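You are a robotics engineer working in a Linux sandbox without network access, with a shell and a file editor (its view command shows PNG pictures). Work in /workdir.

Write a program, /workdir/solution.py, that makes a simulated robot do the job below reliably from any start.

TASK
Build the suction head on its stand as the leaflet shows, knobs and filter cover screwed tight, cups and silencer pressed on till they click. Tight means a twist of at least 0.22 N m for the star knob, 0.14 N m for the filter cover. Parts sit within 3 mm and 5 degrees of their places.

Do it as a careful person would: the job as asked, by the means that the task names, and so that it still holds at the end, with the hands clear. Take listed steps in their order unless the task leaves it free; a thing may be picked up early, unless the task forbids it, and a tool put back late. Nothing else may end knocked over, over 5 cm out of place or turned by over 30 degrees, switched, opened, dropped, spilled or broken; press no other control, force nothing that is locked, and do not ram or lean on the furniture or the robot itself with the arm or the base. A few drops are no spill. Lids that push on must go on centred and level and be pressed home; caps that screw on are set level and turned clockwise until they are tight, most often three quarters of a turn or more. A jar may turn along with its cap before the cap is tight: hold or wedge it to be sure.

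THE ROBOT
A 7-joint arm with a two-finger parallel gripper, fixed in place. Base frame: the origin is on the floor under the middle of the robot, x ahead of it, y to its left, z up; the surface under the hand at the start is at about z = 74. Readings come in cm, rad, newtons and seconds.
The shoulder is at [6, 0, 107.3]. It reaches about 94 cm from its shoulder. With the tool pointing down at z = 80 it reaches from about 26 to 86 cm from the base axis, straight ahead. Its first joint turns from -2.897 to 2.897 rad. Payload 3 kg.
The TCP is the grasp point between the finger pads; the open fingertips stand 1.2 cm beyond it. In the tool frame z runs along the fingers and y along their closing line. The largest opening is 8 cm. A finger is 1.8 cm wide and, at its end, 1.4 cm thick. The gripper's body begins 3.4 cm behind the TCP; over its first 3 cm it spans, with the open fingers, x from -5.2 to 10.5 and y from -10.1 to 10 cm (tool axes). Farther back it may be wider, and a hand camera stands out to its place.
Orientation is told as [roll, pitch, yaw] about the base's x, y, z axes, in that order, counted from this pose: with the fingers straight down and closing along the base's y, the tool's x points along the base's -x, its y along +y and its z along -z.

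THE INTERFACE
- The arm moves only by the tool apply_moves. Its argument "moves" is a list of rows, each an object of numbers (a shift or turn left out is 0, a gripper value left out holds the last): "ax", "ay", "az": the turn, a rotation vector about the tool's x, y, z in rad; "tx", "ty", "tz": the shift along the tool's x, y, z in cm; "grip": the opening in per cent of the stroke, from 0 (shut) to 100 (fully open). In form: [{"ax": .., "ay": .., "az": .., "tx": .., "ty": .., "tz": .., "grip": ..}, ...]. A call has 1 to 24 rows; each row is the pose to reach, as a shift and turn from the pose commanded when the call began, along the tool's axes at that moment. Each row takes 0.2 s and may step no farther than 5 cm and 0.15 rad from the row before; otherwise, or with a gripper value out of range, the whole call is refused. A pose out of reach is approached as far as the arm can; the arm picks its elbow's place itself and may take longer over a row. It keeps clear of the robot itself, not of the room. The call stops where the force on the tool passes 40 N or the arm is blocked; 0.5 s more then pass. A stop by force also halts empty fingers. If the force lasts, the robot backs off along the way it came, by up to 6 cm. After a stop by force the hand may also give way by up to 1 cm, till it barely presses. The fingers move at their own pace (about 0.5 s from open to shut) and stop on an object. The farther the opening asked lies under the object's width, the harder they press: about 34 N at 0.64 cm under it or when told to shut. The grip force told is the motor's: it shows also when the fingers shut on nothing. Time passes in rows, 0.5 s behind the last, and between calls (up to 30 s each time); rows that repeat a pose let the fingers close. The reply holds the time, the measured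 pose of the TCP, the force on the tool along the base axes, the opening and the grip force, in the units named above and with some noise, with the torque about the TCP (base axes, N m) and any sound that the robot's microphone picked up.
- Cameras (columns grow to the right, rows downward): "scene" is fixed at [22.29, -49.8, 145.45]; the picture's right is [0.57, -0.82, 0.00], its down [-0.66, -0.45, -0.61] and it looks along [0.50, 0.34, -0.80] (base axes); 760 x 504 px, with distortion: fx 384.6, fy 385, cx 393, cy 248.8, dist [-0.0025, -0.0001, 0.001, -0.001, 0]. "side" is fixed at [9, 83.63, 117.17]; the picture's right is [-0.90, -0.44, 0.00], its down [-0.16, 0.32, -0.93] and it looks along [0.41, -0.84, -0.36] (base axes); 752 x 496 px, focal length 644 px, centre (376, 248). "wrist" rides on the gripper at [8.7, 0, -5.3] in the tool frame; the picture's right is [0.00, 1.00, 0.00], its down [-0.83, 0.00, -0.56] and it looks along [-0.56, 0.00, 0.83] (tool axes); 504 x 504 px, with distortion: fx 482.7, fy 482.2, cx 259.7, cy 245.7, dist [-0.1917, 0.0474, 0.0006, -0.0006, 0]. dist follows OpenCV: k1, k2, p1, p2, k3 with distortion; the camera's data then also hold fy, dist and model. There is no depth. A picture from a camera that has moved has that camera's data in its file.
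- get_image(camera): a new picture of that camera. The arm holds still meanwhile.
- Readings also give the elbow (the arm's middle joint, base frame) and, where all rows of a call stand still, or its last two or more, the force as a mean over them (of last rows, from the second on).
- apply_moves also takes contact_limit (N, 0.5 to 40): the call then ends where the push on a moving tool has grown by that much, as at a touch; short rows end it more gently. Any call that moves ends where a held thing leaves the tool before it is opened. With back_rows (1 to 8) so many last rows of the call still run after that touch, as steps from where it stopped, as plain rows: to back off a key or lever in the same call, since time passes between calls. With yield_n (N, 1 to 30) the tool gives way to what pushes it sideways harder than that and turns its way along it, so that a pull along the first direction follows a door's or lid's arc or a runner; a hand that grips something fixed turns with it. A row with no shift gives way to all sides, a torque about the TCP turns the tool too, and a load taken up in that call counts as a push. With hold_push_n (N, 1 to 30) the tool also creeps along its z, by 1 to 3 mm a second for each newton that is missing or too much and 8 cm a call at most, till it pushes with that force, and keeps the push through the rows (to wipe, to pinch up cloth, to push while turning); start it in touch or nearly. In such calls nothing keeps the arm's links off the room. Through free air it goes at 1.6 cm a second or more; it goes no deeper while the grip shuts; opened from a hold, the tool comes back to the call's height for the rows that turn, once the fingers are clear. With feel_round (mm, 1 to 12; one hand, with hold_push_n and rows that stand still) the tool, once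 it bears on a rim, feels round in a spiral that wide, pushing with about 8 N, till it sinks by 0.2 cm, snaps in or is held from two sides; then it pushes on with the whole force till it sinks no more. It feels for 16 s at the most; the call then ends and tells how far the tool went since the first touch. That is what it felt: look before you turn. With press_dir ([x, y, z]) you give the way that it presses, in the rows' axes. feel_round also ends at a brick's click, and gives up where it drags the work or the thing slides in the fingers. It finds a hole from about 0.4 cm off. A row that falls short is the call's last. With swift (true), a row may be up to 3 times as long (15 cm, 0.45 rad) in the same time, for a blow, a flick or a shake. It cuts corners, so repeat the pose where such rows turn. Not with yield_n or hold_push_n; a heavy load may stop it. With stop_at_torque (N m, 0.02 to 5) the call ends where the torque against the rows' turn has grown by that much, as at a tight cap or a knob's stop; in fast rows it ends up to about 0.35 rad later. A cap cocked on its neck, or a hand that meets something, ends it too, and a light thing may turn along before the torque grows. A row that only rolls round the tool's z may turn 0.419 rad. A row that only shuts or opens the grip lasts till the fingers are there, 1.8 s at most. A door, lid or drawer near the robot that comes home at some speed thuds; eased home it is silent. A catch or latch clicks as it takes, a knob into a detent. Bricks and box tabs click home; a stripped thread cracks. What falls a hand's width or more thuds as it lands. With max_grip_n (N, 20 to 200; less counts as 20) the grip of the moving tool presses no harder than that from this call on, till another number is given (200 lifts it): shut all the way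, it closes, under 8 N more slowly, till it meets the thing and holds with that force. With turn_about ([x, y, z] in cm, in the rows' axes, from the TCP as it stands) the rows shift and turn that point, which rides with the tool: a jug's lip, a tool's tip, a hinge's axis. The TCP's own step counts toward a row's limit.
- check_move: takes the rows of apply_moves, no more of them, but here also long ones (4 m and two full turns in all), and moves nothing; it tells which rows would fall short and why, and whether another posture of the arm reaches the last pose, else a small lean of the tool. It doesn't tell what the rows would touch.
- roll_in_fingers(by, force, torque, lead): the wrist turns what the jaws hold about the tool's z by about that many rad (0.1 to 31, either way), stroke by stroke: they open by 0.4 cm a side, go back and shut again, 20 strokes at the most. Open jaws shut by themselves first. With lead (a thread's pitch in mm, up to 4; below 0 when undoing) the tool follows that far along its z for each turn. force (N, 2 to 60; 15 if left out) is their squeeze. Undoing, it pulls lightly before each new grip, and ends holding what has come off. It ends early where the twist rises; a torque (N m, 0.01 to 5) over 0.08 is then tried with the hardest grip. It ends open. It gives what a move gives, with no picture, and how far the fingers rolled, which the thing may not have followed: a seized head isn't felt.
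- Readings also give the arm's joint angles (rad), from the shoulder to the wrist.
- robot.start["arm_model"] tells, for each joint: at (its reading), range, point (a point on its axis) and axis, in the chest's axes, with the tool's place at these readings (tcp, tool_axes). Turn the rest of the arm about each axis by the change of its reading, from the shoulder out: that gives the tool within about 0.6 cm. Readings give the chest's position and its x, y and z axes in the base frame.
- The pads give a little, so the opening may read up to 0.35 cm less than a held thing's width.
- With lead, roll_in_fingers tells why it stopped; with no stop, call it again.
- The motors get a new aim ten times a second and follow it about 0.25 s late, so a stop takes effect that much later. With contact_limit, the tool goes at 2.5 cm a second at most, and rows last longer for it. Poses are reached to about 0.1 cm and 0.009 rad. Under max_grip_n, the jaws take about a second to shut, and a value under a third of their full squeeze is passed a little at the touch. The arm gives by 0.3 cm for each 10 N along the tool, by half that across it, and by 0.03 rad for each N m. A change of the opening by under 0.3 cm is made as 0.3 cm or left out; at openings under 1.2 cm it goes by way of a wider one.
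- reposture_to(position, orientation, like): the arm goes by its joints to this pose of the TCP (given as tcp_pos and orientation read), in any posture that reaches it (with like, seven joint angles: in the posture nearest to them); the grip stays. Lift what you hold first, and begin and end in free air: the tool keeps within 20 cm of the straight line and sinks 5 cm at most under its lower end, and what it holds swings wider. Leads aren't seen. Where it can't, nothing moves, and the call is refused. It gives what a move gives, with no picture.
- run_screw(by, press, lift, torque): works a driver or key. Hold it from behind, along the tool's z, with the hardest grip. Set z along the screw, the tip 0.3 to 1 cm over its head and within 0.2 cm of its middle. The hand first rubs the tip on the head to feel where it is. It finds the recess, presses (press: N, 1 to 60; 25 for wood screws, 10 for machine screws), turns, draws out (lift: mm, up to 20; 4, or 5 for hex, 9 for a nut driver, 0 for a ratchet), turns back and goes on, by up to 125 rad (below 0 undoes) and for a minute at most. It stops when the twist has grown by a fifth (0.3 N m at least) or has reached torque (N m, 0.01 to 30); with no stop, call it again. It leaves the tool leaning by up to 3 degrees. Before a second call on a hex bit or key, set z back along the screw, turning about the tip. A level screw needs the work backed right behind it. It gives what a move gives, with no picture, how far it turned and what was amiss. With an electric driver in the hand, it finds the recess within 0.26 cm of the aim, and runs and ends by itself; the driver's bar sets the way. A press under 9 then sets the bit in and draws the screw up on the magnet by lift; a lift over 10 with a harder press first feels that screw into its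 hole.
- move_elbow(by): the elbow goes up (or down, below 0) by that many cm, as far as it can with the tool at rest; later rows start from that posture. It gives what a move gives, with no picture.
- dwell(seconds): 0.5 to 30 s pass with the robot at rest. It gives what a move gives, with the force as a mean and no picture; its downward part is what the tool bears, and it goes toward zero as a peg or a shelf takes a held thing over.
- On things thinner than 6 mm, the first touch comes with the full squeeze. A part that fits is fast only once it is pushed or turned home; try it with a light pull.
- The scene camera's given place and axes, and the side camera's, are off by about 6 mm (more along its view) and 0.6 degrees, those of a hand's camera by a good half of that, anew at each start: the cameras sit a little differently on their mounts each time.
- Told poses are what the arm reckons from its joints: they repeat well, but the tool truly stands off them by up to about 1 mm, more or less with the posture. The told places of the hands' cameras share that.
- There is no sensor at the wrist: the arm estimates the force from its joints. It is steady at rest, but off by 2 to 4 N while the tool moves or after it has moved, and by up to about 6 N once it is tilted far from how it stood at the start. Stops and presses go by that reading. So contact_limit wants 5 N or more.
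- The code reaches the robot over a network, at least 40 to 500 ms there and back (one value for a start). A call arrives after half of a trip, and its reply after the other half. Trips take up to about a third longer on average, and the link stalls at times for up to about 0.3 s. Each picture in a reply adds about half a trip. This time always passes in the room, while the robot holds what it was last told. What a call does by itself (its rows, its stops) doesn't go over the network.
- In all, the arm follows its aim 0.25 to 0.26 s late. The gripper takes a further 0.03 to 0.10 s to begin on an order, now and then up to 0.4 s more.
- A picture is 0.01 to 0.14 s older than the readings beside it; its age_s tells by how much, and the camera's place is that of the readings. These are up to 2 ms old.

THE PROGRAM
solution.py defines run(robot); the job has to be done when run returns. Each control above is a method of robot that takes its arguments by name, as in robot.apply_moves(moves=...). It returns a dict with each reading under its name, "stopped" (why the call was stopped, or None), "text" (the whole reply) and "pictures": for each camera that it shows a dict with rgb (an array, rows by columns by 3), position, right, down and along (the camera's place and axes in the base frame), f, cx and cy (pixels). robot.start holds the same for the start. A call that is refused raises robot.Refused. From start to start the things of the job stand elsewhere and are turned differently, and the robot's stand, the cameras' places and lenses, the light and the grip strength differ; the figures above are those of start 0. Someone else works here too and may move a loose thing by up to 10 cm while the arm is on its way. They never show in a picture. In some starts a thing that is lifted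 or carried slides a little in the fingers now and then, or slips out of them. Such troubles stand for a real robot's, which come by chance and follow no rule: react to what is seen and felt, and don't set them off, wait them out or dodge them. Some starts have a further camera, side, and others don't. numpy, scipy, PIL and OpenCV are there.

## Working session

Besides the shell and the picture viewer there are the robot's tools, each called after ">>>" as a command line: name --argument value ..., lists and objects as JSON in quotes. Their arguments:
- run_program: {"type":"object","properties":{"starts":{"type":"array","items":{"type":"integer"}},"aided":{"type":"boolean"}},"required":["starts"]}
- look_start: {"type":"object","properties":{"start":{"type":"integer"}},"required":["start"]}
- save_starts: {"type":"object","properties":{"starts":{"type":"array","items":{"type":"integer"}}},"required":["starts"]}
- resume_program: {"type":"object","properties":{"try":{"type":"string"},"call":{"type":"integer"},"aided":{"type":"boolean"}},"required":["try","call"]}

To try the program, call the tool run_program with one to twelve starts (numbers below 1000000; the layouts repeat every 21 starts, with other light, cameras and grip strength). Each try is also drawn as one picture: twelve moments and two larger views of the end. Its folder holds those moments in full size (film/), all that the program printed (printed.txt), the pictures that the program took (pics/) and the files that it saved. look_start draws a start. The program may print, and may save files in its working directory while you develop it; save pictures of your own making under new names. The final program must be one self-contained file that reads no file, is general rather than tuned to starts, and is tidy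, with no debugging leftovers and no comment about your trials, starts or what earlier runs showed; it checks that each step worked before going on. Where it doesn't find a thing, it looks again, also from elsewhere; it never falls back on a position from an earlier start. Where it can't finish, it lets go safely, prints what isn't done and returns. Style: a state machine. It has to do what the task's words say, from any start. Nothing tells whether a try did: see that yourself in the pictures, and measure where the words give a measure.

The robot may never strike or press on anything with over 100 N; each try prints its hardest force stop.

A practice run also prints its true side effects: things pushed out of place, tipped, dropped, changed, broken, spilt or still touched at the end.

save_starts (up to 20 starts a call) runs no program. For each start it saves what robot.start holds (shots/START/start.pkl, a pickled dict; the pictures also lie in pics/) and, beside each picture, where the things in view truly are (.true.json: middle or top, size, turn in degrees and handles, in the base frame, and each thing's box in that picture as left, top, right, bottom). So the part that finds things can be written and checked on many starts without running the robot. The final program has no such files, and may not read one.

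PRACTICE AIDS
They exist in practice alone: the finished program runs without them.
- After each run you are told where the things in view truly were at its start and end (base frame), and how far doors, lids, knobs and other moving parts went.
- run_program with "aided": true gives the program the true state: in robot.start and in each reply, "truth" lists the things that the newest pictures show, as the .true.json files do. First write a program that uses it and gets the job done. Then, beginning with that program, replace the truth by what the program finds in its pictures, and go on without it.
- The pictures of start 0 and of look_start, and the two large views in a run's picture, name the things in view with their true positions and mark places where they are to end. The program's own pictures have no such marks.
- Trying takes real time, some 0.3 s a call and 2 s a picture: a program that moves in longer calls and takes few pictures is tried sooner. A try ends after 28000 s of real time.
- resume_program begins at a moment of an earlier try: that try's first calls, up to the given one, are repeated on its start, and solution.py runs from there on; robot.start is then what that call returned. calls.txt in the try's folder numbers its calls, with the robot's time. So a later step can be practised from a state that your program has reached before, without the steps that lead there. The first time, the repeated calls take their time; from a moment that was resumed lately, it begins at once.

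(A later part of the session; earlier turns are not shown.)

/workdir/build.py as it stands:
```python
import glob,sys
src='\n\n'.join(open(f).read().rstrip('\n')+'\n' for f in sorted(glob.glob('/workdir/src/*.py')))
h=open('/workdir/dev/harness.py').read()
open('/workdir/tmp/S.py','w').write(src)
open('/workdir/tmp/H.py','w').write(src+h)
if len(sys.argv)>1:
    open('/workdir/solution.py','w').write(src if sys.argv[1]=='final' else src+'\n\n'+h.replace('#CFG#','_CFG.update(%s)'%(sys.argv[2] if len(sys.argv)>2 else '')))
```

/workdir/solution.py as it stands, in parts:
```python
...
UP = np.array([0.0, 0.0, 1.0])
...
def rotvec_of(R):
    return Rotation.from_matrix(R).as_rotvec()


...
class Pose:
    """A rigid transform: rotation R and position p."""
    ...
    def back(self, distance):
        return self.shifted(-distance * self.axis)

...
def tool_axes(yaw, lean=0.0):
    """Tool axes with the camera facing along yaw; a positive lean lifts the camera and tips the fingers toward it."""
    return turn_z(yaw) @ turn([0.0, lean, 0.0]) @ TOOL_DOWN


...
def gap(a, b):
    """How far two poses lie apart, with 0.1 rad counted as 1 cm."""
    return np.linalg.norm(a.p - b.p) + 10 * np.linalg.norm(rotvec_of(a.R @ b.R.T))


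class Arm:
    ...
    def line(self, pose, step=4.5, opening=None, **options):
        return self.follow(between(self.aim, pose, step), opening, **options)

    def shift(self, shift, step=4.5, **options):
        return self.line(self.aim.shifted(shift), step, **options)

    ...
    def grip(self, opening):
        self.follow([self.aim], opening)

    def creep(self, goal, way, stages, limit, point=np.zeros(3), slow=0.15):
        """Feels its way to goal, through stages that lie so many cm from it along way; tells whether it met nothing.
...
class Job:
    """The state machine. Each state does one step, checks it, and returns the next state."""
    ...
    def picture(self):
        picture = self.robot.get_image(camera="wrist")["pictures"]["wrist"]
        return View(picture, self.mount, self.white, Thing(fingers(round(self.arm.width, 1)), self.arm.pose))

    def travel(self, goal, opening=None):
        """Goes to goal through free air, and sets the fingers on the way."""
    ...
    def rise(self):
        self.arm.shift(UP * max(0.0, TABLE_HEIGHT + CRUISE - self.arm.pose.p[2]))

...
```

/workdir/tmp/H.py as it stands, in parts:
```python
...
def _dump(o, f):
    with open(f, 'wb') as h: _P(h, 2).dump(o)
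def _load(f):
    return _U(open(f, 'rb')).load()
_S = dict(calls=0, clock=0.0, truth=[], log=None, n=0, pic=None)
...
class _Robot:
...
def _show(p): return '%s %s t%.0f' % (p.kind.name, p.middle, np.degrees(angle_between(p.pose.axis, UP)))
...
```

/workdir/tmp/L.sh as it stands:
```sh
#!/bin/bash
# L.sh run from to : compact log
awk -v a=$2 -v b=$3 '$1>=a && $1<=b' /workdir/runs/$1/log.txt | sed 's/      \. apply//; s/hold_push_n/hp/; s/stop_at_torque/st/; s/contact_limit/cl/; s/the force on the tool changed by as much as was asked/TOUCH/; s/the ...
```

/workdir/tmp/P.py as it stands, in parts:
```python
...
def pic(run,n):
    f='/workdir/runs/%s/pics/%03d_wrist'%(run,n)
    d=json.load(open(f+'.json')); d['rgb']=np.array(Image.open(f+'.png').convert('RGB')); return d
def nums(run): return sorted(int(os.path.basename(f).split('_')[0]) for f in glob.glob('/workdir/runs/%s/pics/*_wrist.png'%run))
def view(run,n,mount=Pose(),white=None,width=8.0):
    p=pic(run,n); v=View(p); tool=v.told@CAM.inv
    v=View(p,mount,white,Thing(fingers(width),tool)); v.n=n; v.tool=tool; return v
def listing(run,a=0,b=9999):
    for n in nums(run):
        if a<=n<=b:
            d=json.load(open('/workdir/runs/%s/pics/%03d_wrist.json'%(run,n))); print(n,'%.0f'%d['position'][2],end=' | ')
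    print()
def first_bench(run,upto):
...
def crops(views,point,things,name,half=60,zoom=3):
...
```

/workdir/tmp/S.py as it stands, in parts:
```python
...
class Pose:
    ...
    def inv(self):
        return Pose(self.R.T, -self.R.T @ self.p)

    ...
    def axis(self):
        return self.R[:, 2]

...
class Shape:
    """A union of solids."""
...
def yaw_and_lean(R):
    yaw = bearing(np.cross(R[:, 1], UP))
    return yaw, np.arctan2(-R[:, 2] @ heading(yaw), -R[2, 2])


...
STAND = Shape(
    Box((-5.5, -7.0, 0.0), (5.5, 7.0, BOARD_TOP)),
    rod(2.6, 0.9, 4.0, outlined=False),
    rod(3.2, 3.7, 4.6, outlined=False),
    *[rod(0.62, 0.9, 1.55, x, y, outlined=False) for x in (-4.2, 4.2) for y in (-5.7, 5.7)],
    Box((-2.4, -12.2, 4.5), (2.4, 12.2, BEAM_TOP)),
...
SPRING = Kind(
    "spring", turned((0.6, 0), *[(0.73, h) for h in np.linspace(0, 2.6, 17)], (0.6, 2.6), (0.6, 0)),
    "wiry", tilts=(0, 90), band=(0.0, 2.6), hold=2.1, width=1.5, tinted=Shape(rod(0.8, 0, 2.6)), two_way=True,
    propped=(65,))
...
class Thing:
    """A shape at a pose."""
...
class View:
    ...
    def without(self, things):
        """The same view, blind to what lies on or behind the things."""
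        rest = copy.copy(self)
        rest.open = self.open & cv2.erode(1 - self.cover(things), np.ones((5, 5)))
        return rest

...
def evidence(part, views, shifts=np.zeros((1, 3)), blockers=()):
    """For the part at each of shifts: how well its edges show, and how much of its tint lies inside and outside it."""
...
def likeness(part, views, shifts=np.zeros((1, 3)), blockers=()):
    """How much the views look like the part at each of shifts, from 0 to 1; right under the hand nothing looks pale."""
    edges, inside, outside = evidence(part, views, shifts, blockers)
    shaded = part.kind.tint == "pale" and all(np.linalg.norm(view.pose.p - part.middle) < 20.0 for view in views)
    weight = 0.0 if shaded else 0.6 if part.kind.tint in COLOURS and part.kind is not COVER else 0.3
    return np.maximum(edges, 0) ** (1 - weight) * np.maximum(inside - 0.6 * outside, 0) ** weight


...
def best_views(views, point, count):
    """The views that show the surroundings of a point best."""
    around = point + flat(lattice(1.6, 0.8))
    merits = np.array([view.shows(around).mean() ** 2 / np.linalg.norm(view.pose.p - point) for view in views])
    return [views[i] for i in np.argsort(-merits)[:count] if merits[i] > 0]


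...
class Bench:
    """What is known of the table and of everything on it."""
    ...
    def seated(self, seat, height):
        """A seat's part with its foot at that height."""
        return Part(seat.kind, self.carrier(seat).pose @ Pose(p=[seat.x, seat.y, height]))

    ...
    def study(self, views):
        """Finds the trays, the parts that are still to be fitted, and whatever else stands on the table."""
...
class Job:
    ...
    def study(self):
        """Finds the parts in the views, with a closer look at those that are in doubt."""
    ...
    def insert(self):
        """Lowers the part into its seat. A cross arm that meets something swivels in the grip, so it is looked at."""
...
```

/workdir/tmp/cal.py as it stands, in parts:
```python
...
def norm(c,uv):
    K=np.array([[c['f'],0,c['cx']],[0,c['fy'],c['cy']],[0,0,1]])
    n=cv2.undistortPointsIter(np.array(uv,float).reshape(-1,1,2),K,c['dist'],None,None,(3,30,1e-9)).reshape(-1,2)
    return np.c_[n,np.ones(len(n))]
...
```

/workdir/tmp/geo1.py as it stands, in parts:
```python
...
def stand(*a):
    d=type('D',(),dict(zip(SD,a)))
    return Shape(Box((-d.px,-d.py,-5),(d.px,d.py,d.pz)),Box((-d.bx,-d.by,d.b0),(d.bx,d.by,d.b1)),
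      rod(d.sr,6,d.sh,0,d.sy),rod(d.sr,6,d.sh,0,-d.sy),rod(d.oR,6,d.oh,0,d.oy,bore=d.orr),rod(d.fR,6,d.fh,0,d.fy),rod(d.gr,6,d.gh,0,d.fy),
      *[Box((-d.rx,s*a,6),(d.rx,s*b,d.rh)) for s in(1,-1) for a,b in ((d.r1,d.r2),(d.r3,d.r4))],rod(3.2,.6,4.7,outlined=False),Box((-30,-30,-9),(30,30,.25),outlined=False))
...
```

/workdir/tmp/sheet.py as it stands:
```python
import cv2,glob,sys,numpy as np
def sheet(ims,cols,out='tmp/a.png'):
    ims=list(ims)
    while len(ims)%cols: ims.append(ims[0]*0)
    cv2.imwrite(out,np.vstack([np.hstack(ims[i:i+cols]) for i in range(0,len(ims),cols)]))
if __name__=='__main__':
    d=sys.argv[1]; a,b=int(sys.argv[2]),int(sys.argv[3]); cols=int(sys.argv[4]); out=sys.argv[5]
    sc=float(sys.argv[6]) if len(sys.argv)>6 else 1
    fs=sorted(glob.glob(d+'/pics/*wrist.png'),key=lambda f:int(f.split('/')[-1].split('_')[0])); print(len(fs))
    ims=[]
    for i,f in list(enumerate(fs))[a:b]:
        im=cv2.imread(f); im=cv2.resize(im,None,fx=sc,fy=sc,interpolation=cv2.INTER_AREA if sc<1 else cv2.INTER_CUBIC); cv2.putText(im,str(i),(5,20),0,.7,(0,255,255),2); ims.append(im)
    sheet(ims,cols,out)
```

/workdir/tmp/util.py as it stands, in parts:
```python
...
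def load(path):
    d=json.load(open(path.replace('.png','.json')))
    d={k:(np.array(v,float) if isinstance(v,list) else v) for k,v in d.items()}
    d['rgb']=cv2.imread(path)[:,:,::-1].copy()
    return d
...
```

View /workdir/tmp/a.png

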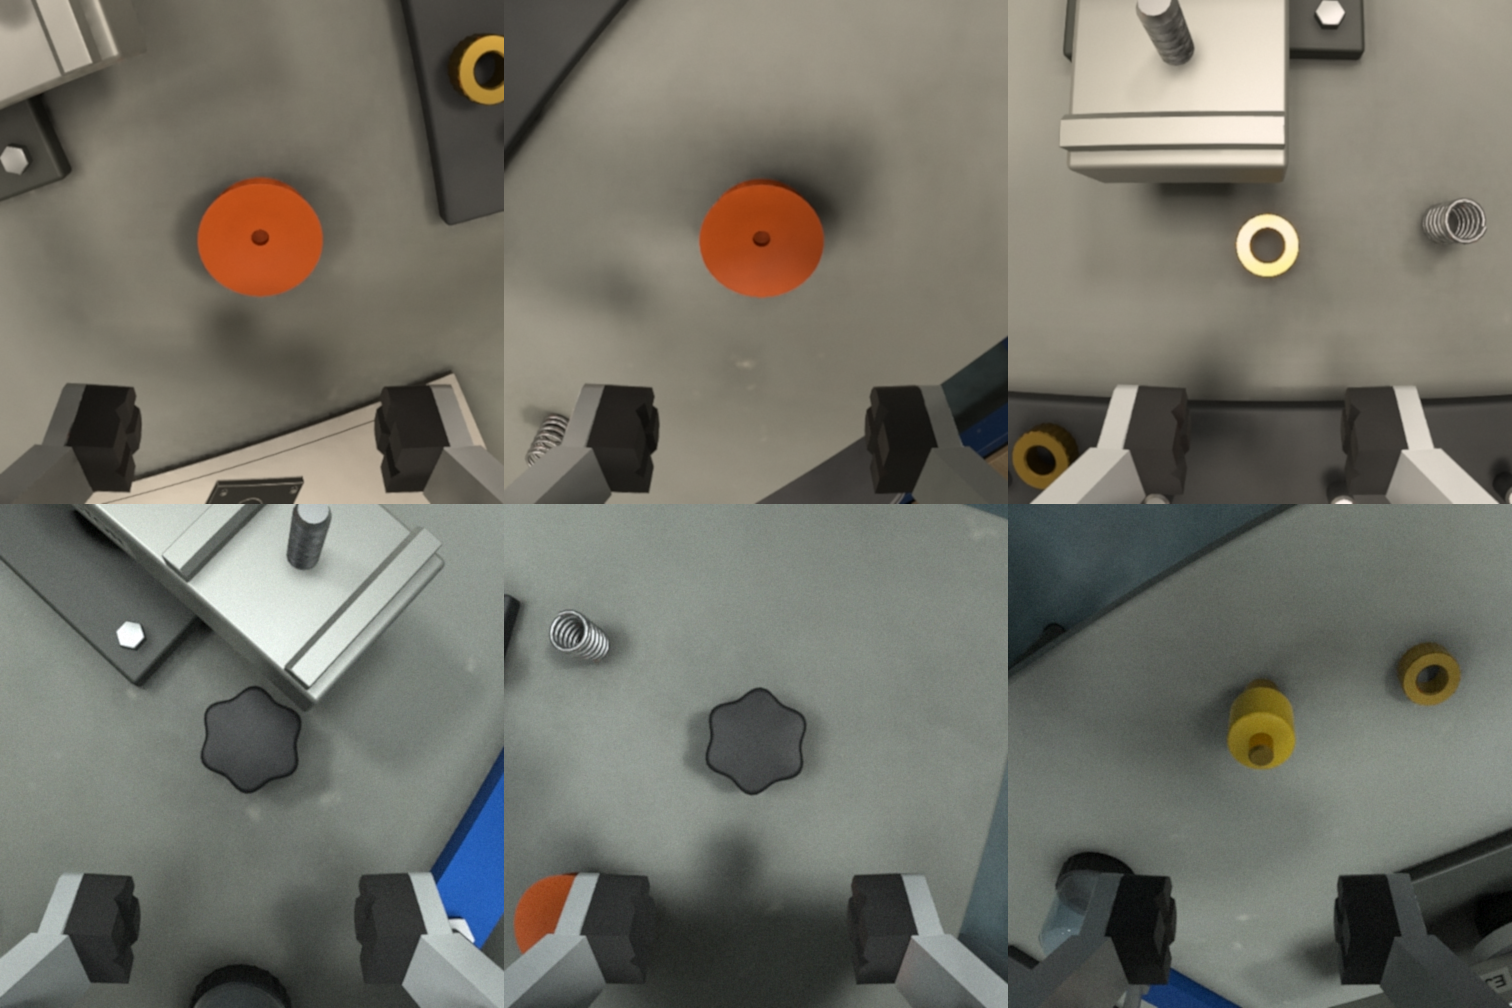

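```bash
cd /workdir; cat > tmp/y3.py <<'E'
import sys,time; sys.path.insert(0,'/workdir/tmp')
from P import *
b,views,mount,white=H._load(sys.argv[1])
f=Bench.candidates
def g(self,kind,*a):
    r=f(self,kind,*a)
    if kind.name in sys.argv[2]:
        for s,p in r[:7]: print('   %.2f'%s,H._show(p),b.stand.pose.inv(p.middle))
    return r
Bench.candidates=g
b.study(views)
p=min(b.loose,key=lambda p:np.linalg.norm(p.middle-eval(sys.argv[3])))
print('axis in stand',p.pose.axis@b.stand.pose.R)
around=[v.without([Thing(Shape(*STAND.solids[1:]), b.stand.pose)]) for v in views]
vs=best_views(around,p.middle,6)
for v in vs: print(v.n,evidence(p,[v]).T, likeness(p,[v]))
crops(vs,p.middle,[p],'tmp/a.png',40)
E
python3 tmp/y3.py tmp/b102.pk spring "[56.6,34.6,74.7]"
python3 - <<'E'
import sys; sys.path.insert(0,'/workdir/tmp')
from P import *
for n in (234,296,358): 
    v=view('028_start105',n); print(v.tool.p,yaw_and_lean(v.tool.R))
E
awk '{print $1,$2,$4}' runs/028_start105/calls.txt | sed -n '175,215p' | tr '\n' ';'
```

```text
   0.65 spring [59.34 47.85 75.3 ] t0 [14.82 15.79  1.3 ]
   0.63 spring [20.33 47.29 75.3 ] t0 [-13.13  42.99   1.3 ]
   0.63 spring [24.63 45.79 76.3 ] t0 [-11.15  38.89   2.3 ]
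   0.40 spring [56.63 34.57 74.72] t90 [3.51 8.31 0.73]
   0.15 spring [57.19 63.75 74.73] t90 [24.56 28.54  0.73]
   0.14 spring [63.68 71.31 74.73] t90 [34.49 29.29  0.73]
   0.14 spring [29.38 26.07 74.73] t90 [-21.76  21.6    0.73]
axis in stand [-0.13 -0.99  0.  ]
61 [[0.35 0.66 0.02]] [0.42]
51 [[0.37 0.83 0.14]] [0.46]
58 [[0.29 0.84 0.17]] [0.38]
46 [[0.32 0.82 0.21]] [0.41]
43 [[0.36 0.72 0.13]] [0.43]
41 [[0.34 0.66 0.07]] [0.4]
[ 49.68 -58.14  85.46] (np.float64(-0.8341597677113167), np.float64(-0.0037829581937029464))
[ 49.72 -58.05  85.48] (np.float64(-0.1418057744350058), np.float64(-0.00024479647910010023))
[ 49.56 -58.11  85.5 ] (np.float64(-2.2314102162020166), np.float64(-0.011124460465947948))
175 406.3 apply_moves;176 409.8 apply_moves;177 410.9 apply_moves;178 412.4 apply_moves;179 412.6 get_image;180 416.6 apply_moves;181 416.8 get_image;182 417.8 apply_moves;183 420.3 apply_moves;184 423.8 apply_moves;185 426.7 apply_moves;186 427.9 apply_moves;187 428.8 apply_moves;188 430.5 apply_moves;189 434.7 apply_moves;190 434.9 get_image;191 435.9 apply_moves;192 438.9 apply_moves;193 440.6 apply_moves;194 442.1 apply_moves;195 445.1 apply_moves;196 446.2 apply_moves;197 447.8 apply_moves;198 448.0 get_image;199 453.1 apply_moves;200 453.3 get_image;201 454.3 apply_moves;202 456.6 apply_moves;203 460.1 apply_moves;204 463.0 apply_moves;205 464.9 apply_moves;206 467.9 apply_moves;207 468.1 get_image;208 470.5 apply_moves;209 470.6 get_image;210 473.1 apply_moves;211 473.3 get_image;212 475.7 apply_moves;213 475.9 get_image;214 478.4 apply_moves;215 478.6 get_image;
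```

View /workdir/tmp/a.png

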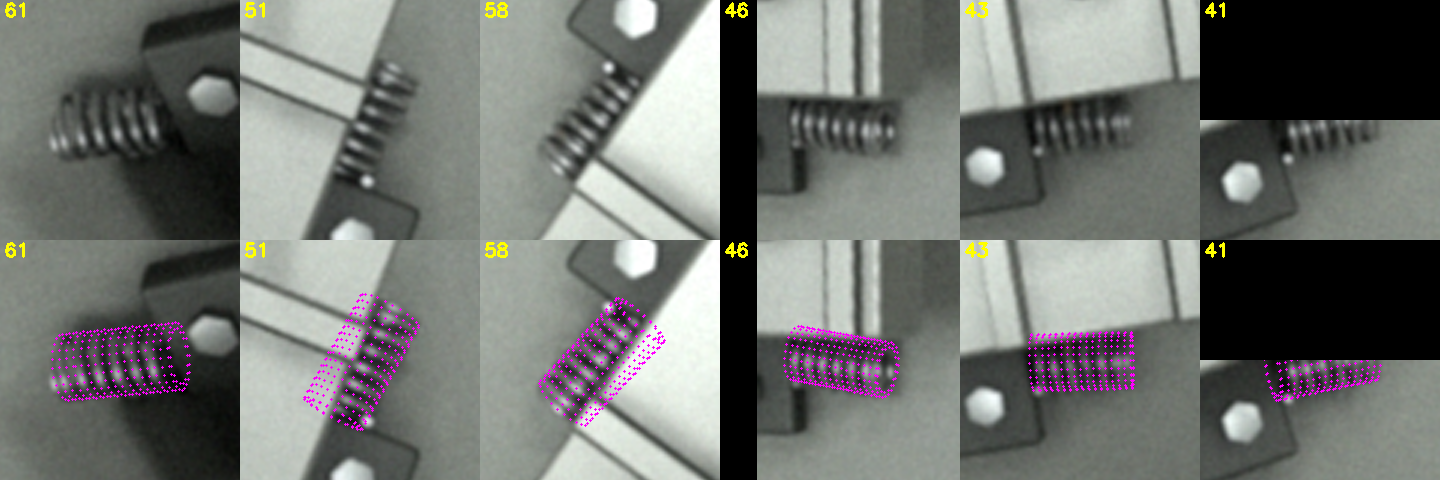

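```bash
cd /workdir; cp solution.py tmp/final_028.py; python3 build.py dev "most=3"; cat >> solution.py <<'E'

def run(robot):
    _S['log'] = open('log.txt', 'w'); job = Job(_Robot(robot)); arm = job.arm
    job.rise()
    for yaw in (-0.834, -0.14):
        tool = Pose(tool_axes(yaw), [49.75, -58.15, 77.4])
        job.travel(tool.back(28), 5.3); job.travel(tool.back(7.5), 5.3)
        print(arm.pose.p - tool.back(7.5).p, rotvec_of(arm.pose.R @ tool.R.T) * 100)
        r = arm.creep(tool, UP, (3.5, 1.5, 0.0), 7.0)
        print(r, arm.stopped, arm.pose.p - tool.p, rotvec_of(arm.pose.R @ tool.R.T) * 100, gap(arm.pose, tool))
        print(robot.dwell(seconds=1.0)['text'])
        job.picture()
        arm.line(tool.back(7.5), 1.5)
E
```

```text
(no output)
```

>>> run_program --starts '[105]' --aided true

```text
start 105: the program ran to its end; ended at 41 s after 18 calls; force stops 0; side effects: none; picture: runs/029_start105/film.png
truly, at the start (base frame, cm): cross arm middle [53.2, -24.3, 77.1], turned -172.0 degrees; plunger spring middle [68.1, 3.4, 75.3], turned -61.0 degrees; brass collar middle [62.1, -4.6, 74.5], turned 174.0 degrees; plunger spring middle [63.3, -8.4, 75.3], turned -64.0 degrees; brass collar middle [50.3, 27.1, 75.5], turned -159.0 degrees; cross arm middle [38.5, -19.8, 77.1], turned -26.0 degrees; plunger spring middle [64.0, 0.7, 75.3], turned -39.0 degrees; brass collar middle [31.9, 10.5, 74.5], turned -159.0 degrees; plunger spring middle [33.3, 31.3, 75.3], turned -165.0 degrees; brass collar middle [69.8, -3.6, 74.5], turned 110.0 degrees; filter element middle [45.0, -45.4, 76.5], turned 89.0 degrees; vacuum ejector middle [58.9, -22.8, 76.1], turned -158.0 degrees; star knob middle [63.5, -51.2, 75.2],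 turned 18.0 degrees; bellows cup middle [56.8, 28.5, 76.3], turned -151.0 degrees; bellows cup middle [69.6, 26.1, 75.3], turned 77.0 degrees; star knob middle [42.7, -54.7, 75.2], turned 109.0 degrees
truly, at the end (base frame, cm): cross arm middle [53.2, -24.3, 77.1], turned -172.0 degrees; plunger spring middle [68.1, 3.4, 75.3], turned -61.0 degrees; plunger spring middle [63.3, -8.4, 75.3], turned -64.0 degrees; brass collar middle [50.3, 27.1, 75.5], turned -159.0 degrees; cross arm middle [38.5, -19.8, 77.1], turned -26.0 degrees; plunger spring middle [64.0, 0.7, 75.3], turned -39.0 degrees; brass collar middle [31.9, 10.5, 74.5], turned -159.0 degrees; plunger spring middle [33.3, 31.3, 75.3], turned -165.0 degrees; brass collar middle [69.8, -3.6, 74.5], turned 110.0 degrees; filter element middle [45.0, -45.4, 76.5], turned 89.0 degrees; vacuum ejector middle [58.9, -22.8, 76.1], turned -158.0 degrees; star knob middle [63.5, -51.2, 75.2], turned 18.0 degrees; bellows cup middle [56.8, 28.5, 76.3], turned -151.0 degrees; bellows cup middle [69.6, 26.1, 75.3], turned 77.0 degrees; star knob middle [42.7, -54.7, 75.2], turned 109.0 degrees; bellows cup middle [75.8, 34.2, 75.3], turned 151.0 degrees
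[-0.02 -0.02 -0.01] [ 0.15  0.13 -0.4 ]
True None [ 0.05 -0.02  0.04] [ 0.15  0.13 -0.2 ] 0.09536630821542579
clock: 21.3
tcp_pos: [49.8, -58.17, 77.44]
orientation: [0.0, 0.002, -0.836]
ft_force: [-1.2, -1.6, -2.1]
mean force: [-1.09, -1.63, -2.0]
moment: [0.23, -0.1, 0.03]
width: 5.3
finger_force: 0.1
joint angles: [-0.487, 1.082, -0.602, 1.344, 0.677, 0.925, -0.414]
elbow: [31.28, -18.7, 116.2]
chest position: [0.0, -0.01, 107.3]
chest axes: [[1.0, 0.0, 0.0], [0.0, 1.0, 0.0], [0.0, 0.0, 1.0]]
[-0.01  0.    0.02] [-0.16  0.32  0.1 ]
True None [0.04 0.   0.03] [-0.37  0.25  0.1 ] 0.09583447719784696
clock: 39.0
tcp_pos: [49.79, -58.15, 77.44]
orientation: [-0.002, 0.002, -0.139]
ft_force: [0.5, -0.3, -2.1]
mean force: [0.45, -0.05, -2.06]
moment: [0.08, 0.08, 0.0]
width: 5.3
finger_force: 0.0
joint angles: [-0.552, 1.042, -0.503, 1.356, 0.564, 0.887, -1.061]
elbow: [30.29, -19.61, 117.0]
chest position: [0.0, -0.01, 107.3]
chest axes: [[1.0, 0.0, 0.0], [0.0, 1.0, 0.0], [0.0, 0.0, 1.0]]
```

```bash
cd /workdir; tmp/L.sh 029_start105 0 100 q; python3 - <<'E'
import sys; sys.path.insert(0,'/workdir/tmp')
from P import *
listing('028_start104',110,1500)
E
```

```text
 1 1 [ 34.79 30.01 108.38] F [ 0. -0. 0.] Mz 0.00 w 8.00 g 0 q [ 1. -0.4 -0.2 2.5 -0.1 1.1 0.9] 
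 2 24 [ 59.63 -44.3 107.53] F [ 2. -2. -4.] Mz -0.06 w 5.30 g 0 q [-0.1 0.6 -0.8 1.4 0.4 1.3 -0.2] 
 3 5 [ 49.76 -58.12 105.4 ] F [-0. -2. -3.] Mz 0.07 w 5.30 g 0 q [-0.4 0.7 -0.8 1.2 0.5 1.4 -0.3] 
 4 8 [ 49.73 -58.17 84.89] F [ 2. -2. -4.] Mz 0.08 w 5.30 g 0 q [-0.5 0.9 -0.6 1.4 0.6 1. -0.4] 
 5 9 {'cl': 7.0} [ 49.77 -58.12 80.91] F [-0. -2. -3.] Mz 0.09 w 5.30 g 0 q [-0.5 1. -0.6 1.4 0.7 1. -0.4] 
 6 14 {'cl': 7.0} [ 49.73 -58.2 78.9 ] F [-1. -2. -2.] Mz -0.01 w 5.30 g 0 q [-0.5 1.1 -0.6 1.4 0.7 0.9 -0.4] 
 7 11 {'cl': 7.0} [ 49.8 -58.17 77.44] F [-1. -2. -2.] Mz 0.03 w 5.30 g 0 q [-0.5 1.1 -0.6 1.3 0.7 0.9 -0.4] 
 9 6 [ 49.79 -58.13 84.9 ] F [-0. -1. -3.] Mz 0.04 w 5.30 g 0 q [-0.4 1. -0.7 1.4 0.6 1. -0.4] 
 10 9 [ 49.78 -58.12 105.37] F [ 1. -2. -4.] Mz 0.08 w 5.30 g 0 q [-0.5 0.7 -0.6 1.2 0.4 1.3 -1. ] 
 11 8 [ 49.74 -58.15 84.92] F [ 2. -2. -3.] Mz 0.06 w 5.30 g 0 q [-0.5 0.9 -0.6 1.4 0.5 1. -1.1] 
 12 9 {'cl': 7.0} [ 49.72 -58.16 80.89] F [ 1. -2. -2.] Mz 0.05 w 5.30 g 0 q [-0.5 1. -0.5 1.4 0.6 0.9 -1.1] 
 13 14 {'cl': 7.0} [ 49.81 -58.11 78.86] F [ 1. -1. -1.] Mz -0.04 w 5.30 g 0 q [-0.5 1. -0.5 1.4 0.6 0.9 -1.1] 
 14 11 {'cl': 7.0} [ 49.79 -58.15 77.43] F [ 0. 0. -2.] Mz 0.00 w 5.30 g 0 q [-0.6 1. -0.5 1.4 0.6 0.9 -1.1] 
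 16 6 [ 49.78 -58.15 84.87] F [ 2. -1. -2.] Mz -0.04 w 5.30 g 0 q [-0.5 0.9 -0.5 1.4 0.5 1. -1. ] 
111 96 | 114 96 | 117 87 | 132 87 | 135 90 | 148 115 | 150 115 | 153 115 | 155 115 | 157 115 | 159 114 | 161 114 | 163 115 | 165 115 | 168 115 | 170 115 | 172 115 | 174 114 | 176 115 | 178 115 | 181 115 | 183 115 | 185 113 | 187 107 | 189 100 | 191 104 | 194 107 | 196 98 | 200 95 | 202 95 | 204 95 | 206 95 | 208 96 | 211 96 | 213 95 | 215 95 | 217 95 | 219 95 | 221 95 | 224 95 | 226 95 | 228 95 | 230 95 | 232 95 | 236 91 | 250 91 | 252 91 | 267 83 | 270 86 | 280 115 | 282 115 | 285 115 | 287 115 | 289 115 | 291 115 | 293 115 | 295 115 | 297 115 | 299 115 | 301 115 | 303 115 | 305 114 | 307 115 | 309 115 | 312 115 | 314 115 | 316 115 | 318 107 | 320 100 | 322 104 | 324 107 | 326 98 | 330 95 | 332 95 | 334 96 | 336 96 | 338 95 | 340 95 | 342 95 | 344 95 | 346 95 | 349 95 | 351 95 | 353 95 | 355 95 | 357 95 | 361 89 | 374 91 | 376 90 | 386 94 | 394 94 | 396 89 | 406 94 | 414 94 | 416 90 | 425 97 | 434 97 | 519 91 | 533 85 | 535 91 | 548 83 | 550 89 | 560 96 | 568 96 | 575 91 | 584 96 | 591 91 | 594 96 | 596 91 | 605 96 | 611 91 | 614 96 | 616 89 | 626 94 | 634 94 | 709 89 | 718 94 | 727 94 | 826 89 | 835 98 | 844 97 | 846 89 | 856 98 | 865 98 | 867 115 | 869 115 | 871 115 | 873 115 | 875 115 | 877 114 | 879 115 | 881 115 | 883 115 | 885 115 | 887 115 | 889 115 | 891 114 | 893 115 | 895 115 | 897 115 | 899 115 | 901 113 | 903 107 | 905 100 | 908 104 | 910 107 | 912 98 | 915 91 | 917 91 | 919 91 | 921 91 | 923 89 | 925 89 | 927 95 | 929 96 | 931 95 | 933 95 | 935 95 | 937 95 | 939 95 | 941 95 | 944 115 | 946 115 | 948 115 | 950 115 | 952 115 | 955 114 | 957 114 | 959 114 | 961 115 | 963 115 | 965 115 | 967 115 | 969 114 | 971 115 | 973 115 | 975 115 | 977 115 | 979 113 | 981 107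 | 983 100 | 985 104 | 987 107 | 989 98 | 992 92 | 994 92 | 996 89 | 998 89 | 1000 95 | 1002 96 | 1004 95 | 1006 95 | 1008 95 | 1010 95 | 1013 95 | 1015 95 | 1017 95 | 1019 95 | 1023 94 | 1025 115 | 1027 115 | 1029 115 | 1031 114 | 1033 114 | 1035 114 | 1037 114 | 1039 114 | 1041 115 | 1043 115 | 1045 115 | 1047 115 | 1049 114 | 1051 115 | 1053 115 | 1055 115 | 1057 115 | 1059 114 | 1061 107 | 1063 100 | 1065 104 | 1067 107 | 1070 98 | 1073 92 | 1075 92 | 1077 89 | 1079 89 | 1081 89 | 1083 89 | 1086 96 | 1088 96 | 1090 95 | 1092 95 | 1094 95 | 1096 95 | 1098 95 | 1100 95 | 1102 95 | 1104 95 | 1107 115 | 1109 115 | 1111 115 | 1113 115 | 1115 115 | 1117 114 | 1119 114 | 1121 115 | 1123 115 | 1126 115 | 1128 115 | 1130 115 | 1132 114 | 1134 115 | 1136 115 | 1138 115 | 1140 115 | 1142 113 | 1144 107 | 1146 100 | 1148 104 | 1150 107 | 1152 98 | 1155 91 | 1157 91 | 1159 91 | 1161 89 | 1163 89 | 1165 89 | 1167 95 | 1169 96 | 1171 95 | 1173 95 | 1175 95 | 1177 95 | 1179 95 | 1181 95 | 1185 115 | 1187 115 | 1189 115 | 1191 115 | 1193 114 | 1195 114 | 1197 114 | 1199 114 | 1201 115 | 1203 115 | 1205 115 | 1207 115 | 1209 114 | 1211 115 | 1213 115 | 1215 114 | 1217 114 | 1219 114 | 1221 107 | 1223 100 | 1225 104 | 1227 107 | 1229 98 | 1232 92 | 1234 92 | 1236 89 | 1238 89 | 1240 94 | 1242 96 | 1244 95 | 1246 95 | 1248 95 | 1250 95 | 1252 95 | 1255 95 | 1259 93 | 1263 115 | 1265 115 | 1267 115 | 1269 115 | 1271 115 | 1273 115 | 1275 115 | 1277 115 | 1279 115 | 1281 115 | 1283 115 | 1285 115 | 1287 114 | 1289 115 | 1291 115 | 1293 115 | 1295 115 | 1297 114 | 1299 107 | 1301 100 | 1303 104 | 1305 107 | 1307 98 | 1310 94 | 1312 94 | 1314 94 | 1316 92 | 1319 89 | 1321 89 | 1323 95 | 1325 96 | 1327 95 | 1329 95 | 1331 95 | 1333 95 | 1335 95 | 1337 95 | 1340 115 | 1342 115 | 1344 115 | 1346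 115 | 1348 115 | 1350 115 | 1352 115 | 1354 115 | 1356 115 | 1358 115 | 1360 115 | 1362 115 | 1364 114 | 1366 115 | 1368 115 | 1370 115 | 1372 115 | 1374 114 | 1376 107 | 1378 100 | 1380 104 | 1382 107 | 1384 98 | 1387 91 | 1389 91 | 1393 96 | 1395 96 | 1397 95 | 1399 96 | 1401 95 | 1403 95 | 1405 95 | 1407 95 | 1409 95 | 1411 95 | 
```

```bash
cd /workdir; cat runs/029_start105/calls.txt | head -9; python3 - <<'E'
import sys; sys.path.insert(0,'/workdir/tmp')
from P import *
for n in nums('029_start105'):
    v=view('029_start105',n); print(n,v.tool.p,yaw_and_lean(v.tool.R))
ims=[pic('028_start105',n)['rgb'] for n in (234,296)]+[pic('029_start105',nums('029_start105')[1])['rgb']]
Image.fromarray(np.hstack(ims)).save('tmp/a.png')
E
```

```text
1 0.8 s apply_moves
2 6.6 s apply_moves
3 8.2 s apply_moves
4 10.7 s apply_moves
5 13.2 s apply_moves
6 16.7 s apply_moves
7 19.6 s apply_moves
8 21.3 s dwell
9 21.5 s get_image
0 [ 34.87  30.   108.48] (np.float64(0.0002563749016761521), np.float64(-0.0026976397231417747))
12 [ 49.83 -58.25  77.56] (np.float64(-0.8366544656882752), np.float64(-0.0031523818816945087))
22 [ 49.85 -58.19  77.55] (np.float64(-0.13997695638819885), np.float64(-0.0013943305512804263))
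```

View /workdir/tmp/a.png

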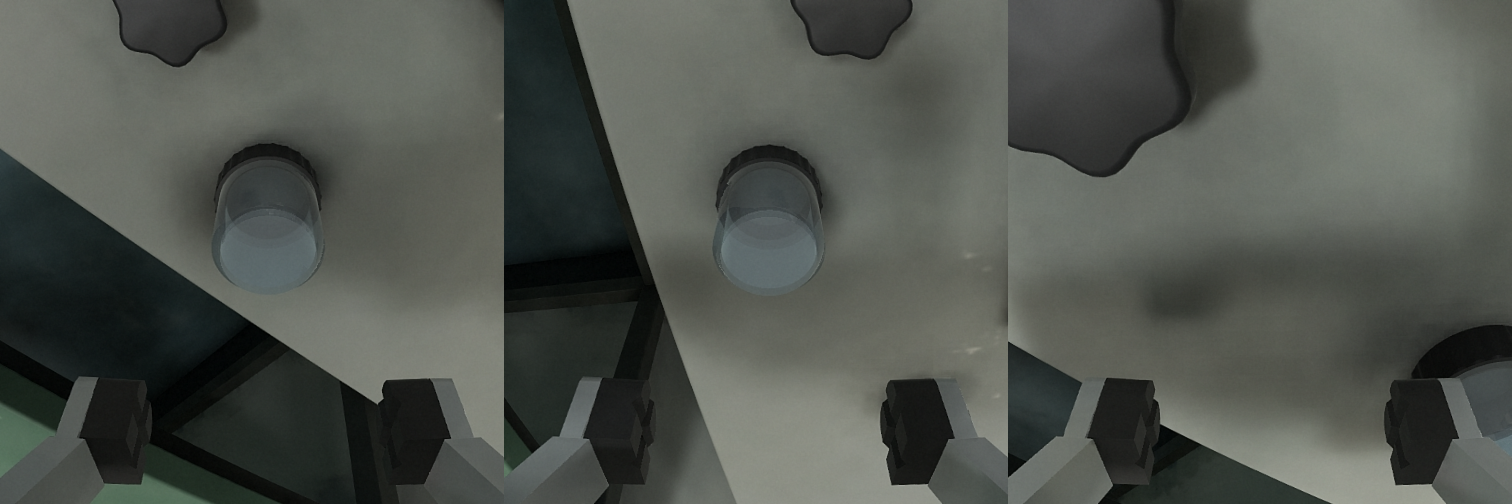

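```bash
cd /workdir; python3 build.py dev "most=3"; cat >> solution.py <<'E'

def run(robot):
    _S['log'] = open('log.txt', 'w'); job = Job(_Robot(robot)); arm = job.arm
    print(robot.start['text'])
    print(robot.dwell(seconds=1.0)['text'][:200])
    job.picture(); robot.get_image(camera='scene')
    arm.shift(1.0*UP); arm.shift(-1.6*UP, 0.15, contact_limit=7.0); print(arm.stopped, arm.pose.p)
    arm.grip(0); print(arm.width)
E
```

```text
(no output)
```

>>> resume_program --try "028_start105" --call 204 --aided true

```text
start 105: the program ran to its end; ended at 470 s after 6 calls; force stops 0; side effects: head bowl is still touched; picture: runs/030_start105/film.png
truly, at the start (base frame, cm): cross arm middle [53.2, -24.3, 77.1], turned -172.0 degrees; plunger spring middle [68.1, 3.4, 75.3], turned -61.0 degrees; brass collar middle [62.1, -4.6, 74.5], turned 174.0 degrees; plunger spring middle [63.3, -8.4, 75.3], turned -64.0 degrees; brass collar middle [50.3, 27.1, 75.5], turned -159.0 degrees; cross arm middle [38.5, -19.8, 77.1], turned -26.0 degrees; plunger spring middle [64.0, 0.7, 75.3], turned -39.0 degrees; brass collar middle [31.9, 10.5, 74.5], turned -159.0 degrees; plunger spring middle [33.3, 31.3, 75.3], turned -165.0 degrees; brass collar middle [69.8, -3.6, 74.5], turned 110.0 degrees; filter element middle [45.0, -45.4, 76.5], turned 89.0 degrees; vacuum ejector middle [58.9, -22.8, 76.1], turned -158.0 degrees; star knob middle [63.5, -51.2, 75.2], turned 18.0 degrees; bellows cup middle [56.8, 28.5, 76.3], turned -151.0 degrees; bellows cup middle [69.6, 26.1, 75.3], turned 77.0 degrees; star knob middle [42.7, -54.7, 75.2], turned 109.0 degrees
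truly, at the end (base frame, cm): cross arm middle [53.2, -24.3, 77.1], turned -172.0 degrees; plunger spring middle [68.1, 3.4, 75.3], turned -61.0 degrees; plunger spring middle [63.3, -8.4, 75.3], turned -64.0 degrees; brass collar middle [50.3, 27.1, 75.5], turned -159.0 degrees; cross arm middle [38.5, -19.8, 77.1], turned -26.0 degrees; plunger spring middle [64.0, 0.7, 75.3], turned -39.0 degrees; brass collar middle [31.9, 10.5, 74.5], turned -159.0 degrees; plunger spring middle [33.3, 31.3, 75.3], turned -165.0 degrees; brass collar middle [69.8, -3.6, 74.5], turned 110.0 degrees; filter element middle [51.0, -1.5, 83.3], turned 146.0 degrees; vacuum ejector middle [51.0, -7.5, 83.1], turned -11.0 degrees; star knob middle [63.5, -51.2, 75.2], turned 18.0 degrees; bellows cup middle [56.8, 28.5, 76.3], turned -151.0 degrees; bellows cup middle [69.6, 26.1, 75.3], turned 77.0 degrees; star knob middle [42.7, -54.7, 75.2], turned 109.0 degrees; bellows cup middle [75.8, 34.2, 75.3], turned 151.0 degrees
clock: 463.0
tcp_pos: [49.73, -58.12, 77.87]
orientation: [-0.007, 0.0, -0.834]
ft_force: [0.7, -1.9, -1.3]
moment: [0.24, 0.09, 0.0]
width: 5.3
finger_force: 0.0
joint angles: [-0.546, 1.033, -0.508, 1.363, 0.557, 0.888, -0.365]
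elbow: [30.31, -19.51, 117.29]
joints allow a turn about the tool's z of: [2.618, -3.84]
chest position: [0.0, -0.01, 107.3]
chest axes: [[1.0, 0.0, 0.0], [0.0, 1.0, 0.0], [0.0, 0.0, 1.0]]
clock: 464.7
tcp_pos: [49.73, -58.12, 77.89]
orientation: [-0.007, 0.0, -0.834]
ft_force: [0.8, -1.9, -1.4]
mean force: [0.72, -1.85, -1.38]
moment: [0.26, 0.08, -0.01]
width: 5.3
finger_force: 0.1
jo
None [ 49.74 -58.12  77.29]
3.62
```

```bash
cd /workdir; cat >> tmp/P.py <<'E'
def spy_scores(b,names,top=7):
    f=Bench.candidates
    def g(self,kind,*a):
        r=f(self,kind,*a)
        if kind.name in names:
            for s,p in r[:top]: print('   %.2f'%s,H._show(p),b.stand.pose.inv(p.middle))
        return r
    Bench.candidates=g
def mark(b,n):
    for s in b.seats[:n]: s.part=b.seated(s,s.home); s.done=True
E
cat > tmp/y4.py <<'E'
import sys,time; sys.path.insert(0,'/workdir/tmp')
from P import *
run='028_start104'; a,z,done=map(int,sys.argv[1:4])
b,views,mount,white=first_bench(run,64); print(white)
spy_scores(b,['spring']); mark(b,done)
views=[view(run,n,mount,white) for n in nums(run) if a<=n<=z]
b.study(views); print([H._show(p) for p in b.loose], np.array(b.doubts))
around=[v.without([Thing(Shape(*STAND.solids[1:]), b.stand.pose)]+b.fitted) for v in views]
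ims=[]
for pt in ([43.6,-6.8,74.7],[63.5,13.1,74.7]):
    pt=np.array(pt); vs=best_views(around,pt,6); crops(vs,pt,[p for p in b.loose if p.kind is SPRING],'tmp/a%d.png'%a,40); ims.append(np.array(Image.open('tmp/a%d.png'%a)))
Image.fromarray(np.vstack(ims)).save('tmp/a%d.png'%a)
H._dump((b,views,mount,white),'/workdir/tmp/b104_%d.pk'%a)
E
python3 tmp/y4.py 148 232 0 > tmp/o1 & python3 tmp/y4.py 867 941 10 > tmp/o2; wait; cat tmp/o1 tmp/o2
```

```text
[145.  144.5 132. ]
   0.73 spring [47.88 -7.85 76.29] t0 [-3.1  -3.86  2.3 ]
   0.65 spring [66.3 27.7 75.3] t0 [15.33 31.68  1.3 ]
   0.41 spring [ 49.15 -31.52  75.29] t0 [ -1.84 -27.54   1.3 ]
   0.41 spring [43.79 -6.13 74.73] t90 [-7.19 -2.14  0.73]
   0.33 spring [63.52 13.2  74.72] t90 [12.54 17.19  0.73]
   0.25 spring [ 79.46 -21.77  74.72] t90 [ 28.47 -17.79   0.73]
   0.25 spring [49.52 -8.99 75.72] t90 [-1.47 -5.01  1.73]
['cup [53.83  9.72 75.34] t0', 'cup [66.85 43.9  75.34] t0', 'cup [48.24 44.03 75.34] t0', 'cross arm [ 68.36 -34.35  77.07] t0', 'cross arm [ 54.6  -19.24  77.07] t0', 'cup [39.79 36.81 75.47] t60', 'collar [65.45 -0.82 74.5 ] t0', 'silencer [ 31.67 -29.54  75.17] t180', 'collar [65.58 12.62 74.49] t0', 'collar [35.56 25.92 75.06] t90', 'star knob [ 45.08 -56.53  75.22] t0', 'collar [56.18 16.73 75.5 ] t0', 'star knob [ 33.57 -51.65  75.22] t0', 'spring [47.88 -7.85 76.29] t0', 'ejector [ 54.64 -14.28  75.09] t90', 'spring [66.3 27.7 75.3] t0', 'filter cover [ 41.71 -25.74  76.12] t0', 'filter element [ 48.88 -31.63  75.5 ] t0', 'spring [43.79 -6.13 74.73] t90'] [[ 39.79  36.81  75.47]
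 [ 31.67 -29.54  75.17]
 [ 35.56  25.92  75.06]
 [ 54.64 -14.28  75.09]
 [ 48.88 -31.63  75.5 ]
 [ 43.79  -6.13  74.73]
 [ 63.52  13.2   74.72]
 [ 79.46 -21.77  74.72]
 [ 49.52  -8.99  75.72]]
[145.  144.5 132. ]
   0.38 spring [43.53 -6.79 74.72] t90 [-7.45 -2.8   0.72]
   0.33 spring [63.52 13.21 74.72] t90 [12.54 17.19  0.73]
   0.20 spring [ 70.72 -15.8   75.29] t0 [ 19.74 -11.82   1.3 ]
   0.14 spring [ 87.38 -22.76  74.72] t90 [ 36.4  -18.78   0.73]
   0.13 spring [29.31  0.15 74.72] t90 [-21.67   4.14   0.73]
   0.10 spring [29.32  4.89 74.72] t90 [-21.66   8.88   0.73]
   0.09 spring [29.31  3.84 74.72] t90 [-21.67   7.84   0.73]
['cup [66.88 43.9  75.34] t0', 'cup [53.83  9.72 75.34] t0', 'cup [48.25 44.04 75.34] t0', 'cup [39.79 36.82 75.48] t60', 'collar [65.46 -0.82 74.49] t0', 'collar [56.18 16.74 75.5 ] t0', 'collar [65.58 12.63 74.5 ] t0', 'collar [35.55 25.93 75.06] t90'] [[39.79 36.82 75.48]
 [35.55 25.93 75.06]
 [43.53 -6.79 74.72]
 [63.52 13.21 74.72]]
```

View /workdir/tmp/a867.png

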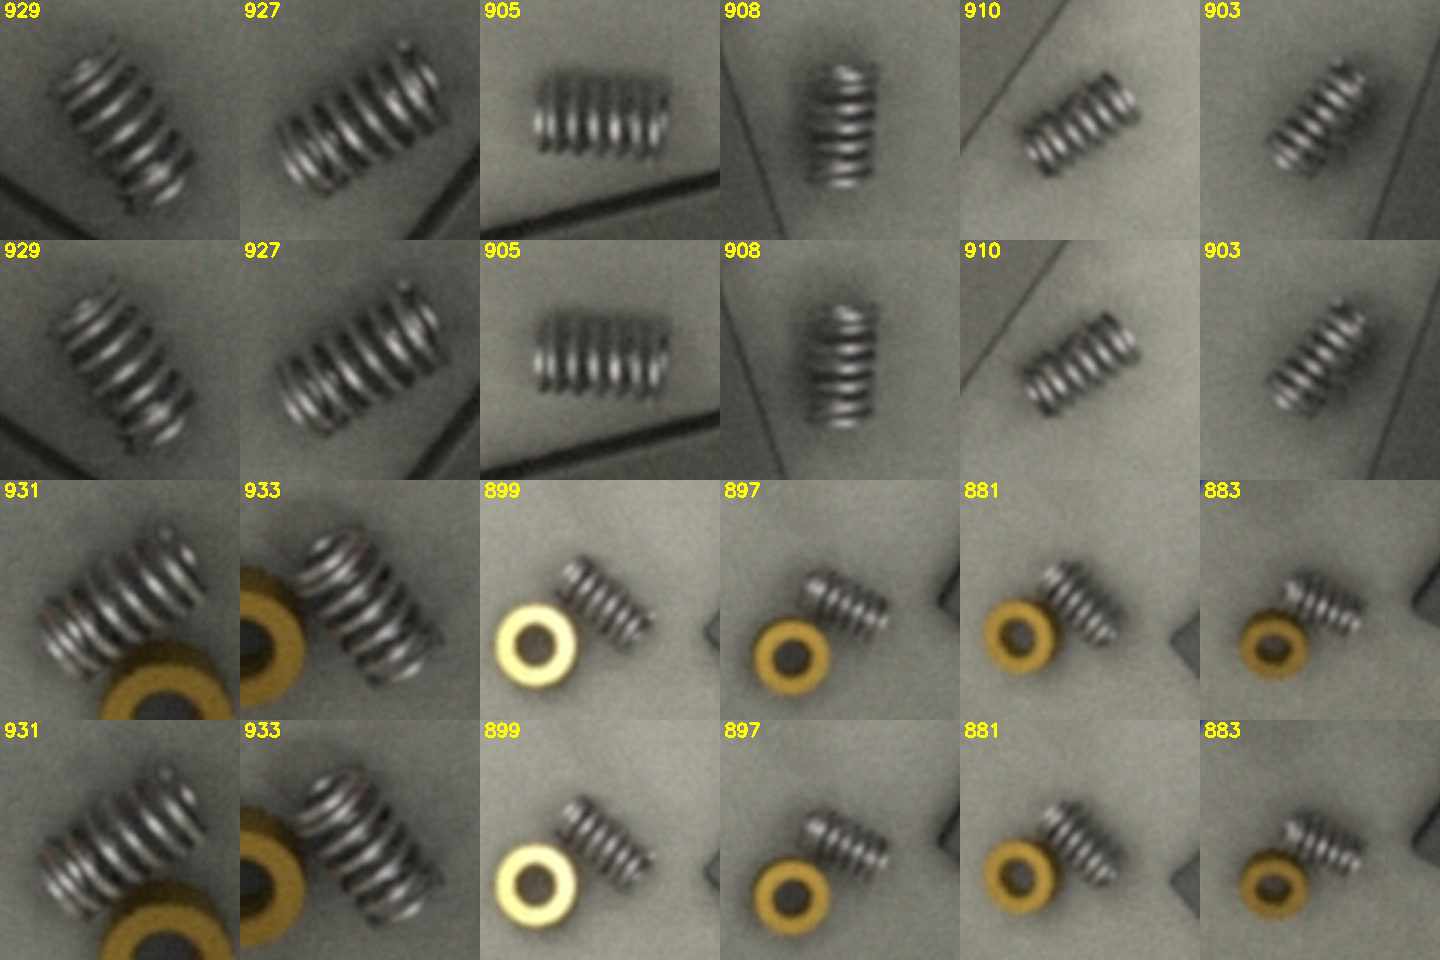

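```bash
cd /workdir; ls data | tr '\n' ' '; echo; python3 - <<'E'
import sys; sys.path.insert(0,'/workdir/tmp')
from P import *
seen={}
for d in sorted(glob.glob('runs/*_start*')):
    run=os.path.basename(d); s=int(run.split('start')[1]); ns=nums(run)
    if len(ns)<20: continue
    z=[json.load(open('%s/pics/%03d_wrist.json'%(d,n)))['position'][2] for n in ns[:45]]
    hi=sum(x>109 for x in z[1:21])
    if hi>=17: seen.setdefault(s,[]).append(run[:3])
print(len(seen),seen)
E
cat tmp/D.py
```

```text
1.pkl 10.pkl 11.pkl 12.pkl 13.pkl 14.pkl 15.pkl 16.pkl 17.pkl 18.pkl 19.pkl 2.pkl 20.pkl 21.pkl 3.pkl 4.pkl 5.pkl 6.pkl 7.pkl 8.pkl 9.pkl c1.pkl c10.pkl c11.pkl c12.pkl c13.pkl c14.pkl c15.pkl c16.pkl c17.pkl c18.pkl c19.pkl c2.pkl c20.pkl c21.pkl c3.pkl c4.pkl c5.pkl c6.pkl c7.pkl c8.pkl c9.pkl cal.pkl 
42 {0: ['015'], 12: ['015'], 1: ['017'], 13: ['017', '018', '024'], 15: ['017'], 4: ['017', '018', '019'], 5: ['017', '018'], 9: ['017', '018', '024'], 10: ['018', '024'], 7: ['018'], 11: ['019', '020'], 18: ['019', '020', '021'], 20: ['019'], 3: ['019', '021'], 8: ['019'], 14: ['021', '024', '025'], 16: ['021'], 2: ['021'], 6: ['021', '022'], 17: ['024'], 19: ['024'], 22: ['026'], 27: ['026'], 29: ['026'], 32: ['026'], 35: ['026'], 36: ['026'], 41: ['026'], 42: ['027'], 45: ['027'], 46: ['027'], 47: ['027'], 49: ['027'], 54: ['027'], 58: ['027'], 60: ['027'], 100: ['028'], 101: ['028'], 102: ['028'], 103: ['028'], 104: ['028'], 105: ['028']}
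from S import *
import pickle,time,json,glob
from sheet import sheet
np.set_printoptions(precision=2,suppress=True,linewidth=170)
def raw(i): return pickle.load(open(f'/workdir/data/{i}.pkl','rb'))
def truth(i):
    T=[]
    for f in glob.glob(f'/workdir/shots/{i}/pics/*.true.json'):
        for t in json.load(open(f))['things']:
            if t['centre'] not in [u['centre'] for u in T]: T.append(t)
    return T
def data(i,white=None):
    d=raw(i); c=pickle.load(open('/workdir/data/cal.pkl','rb'))[i]
    vs=[View(e[0],Pose(*c['mount']),c['white'],Thing(fingers(8.0),Pose(e[1],e[2]))) for e in d['rec']]
    return vs,Thing(STAND,Pose(*c['stand']))
def overlay(v,things,z=2,crop=None,centre=None,col=(255,0,255)):
    im=cv2.resize(((v.photo.rgb[:,:,::-1]/255.)**.75*255).astype(np.uint8),None,fx=z,fy=z,interpolation=cv2.INTER_CUBIC)
    for t in things:
        pts,_=t.edges(v.pose.p); uv=v.pixels(pts[v.shows(pts)])
        for u in uv: cv2.circle(im,tuple(np.round(((u+.5)*z-.5)*8).astype(int)),6,col,-1,cv2.LINE_AA,3)
    if crop:
        c=(v.pixels(things[0].pose(things[0].shape.middle) if centre is None else centre)+.5)*z
        im=cv2.getRectSubPix(im,(crop,crop),tuple(c))
    return im
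NAMES={'cross arm':ARM,'plunger spring':SPRING,'brass collar':COLLAR,'filter element':FILTER,'vacuum ejector':EJECTOR,'star knob':KNOB,'bellows cup':CUP}
KINDS = (ARM, CUP, SILENCER, EJECTOR, COLLAR, COVER, KNOB, FILTER, SPRING)
```

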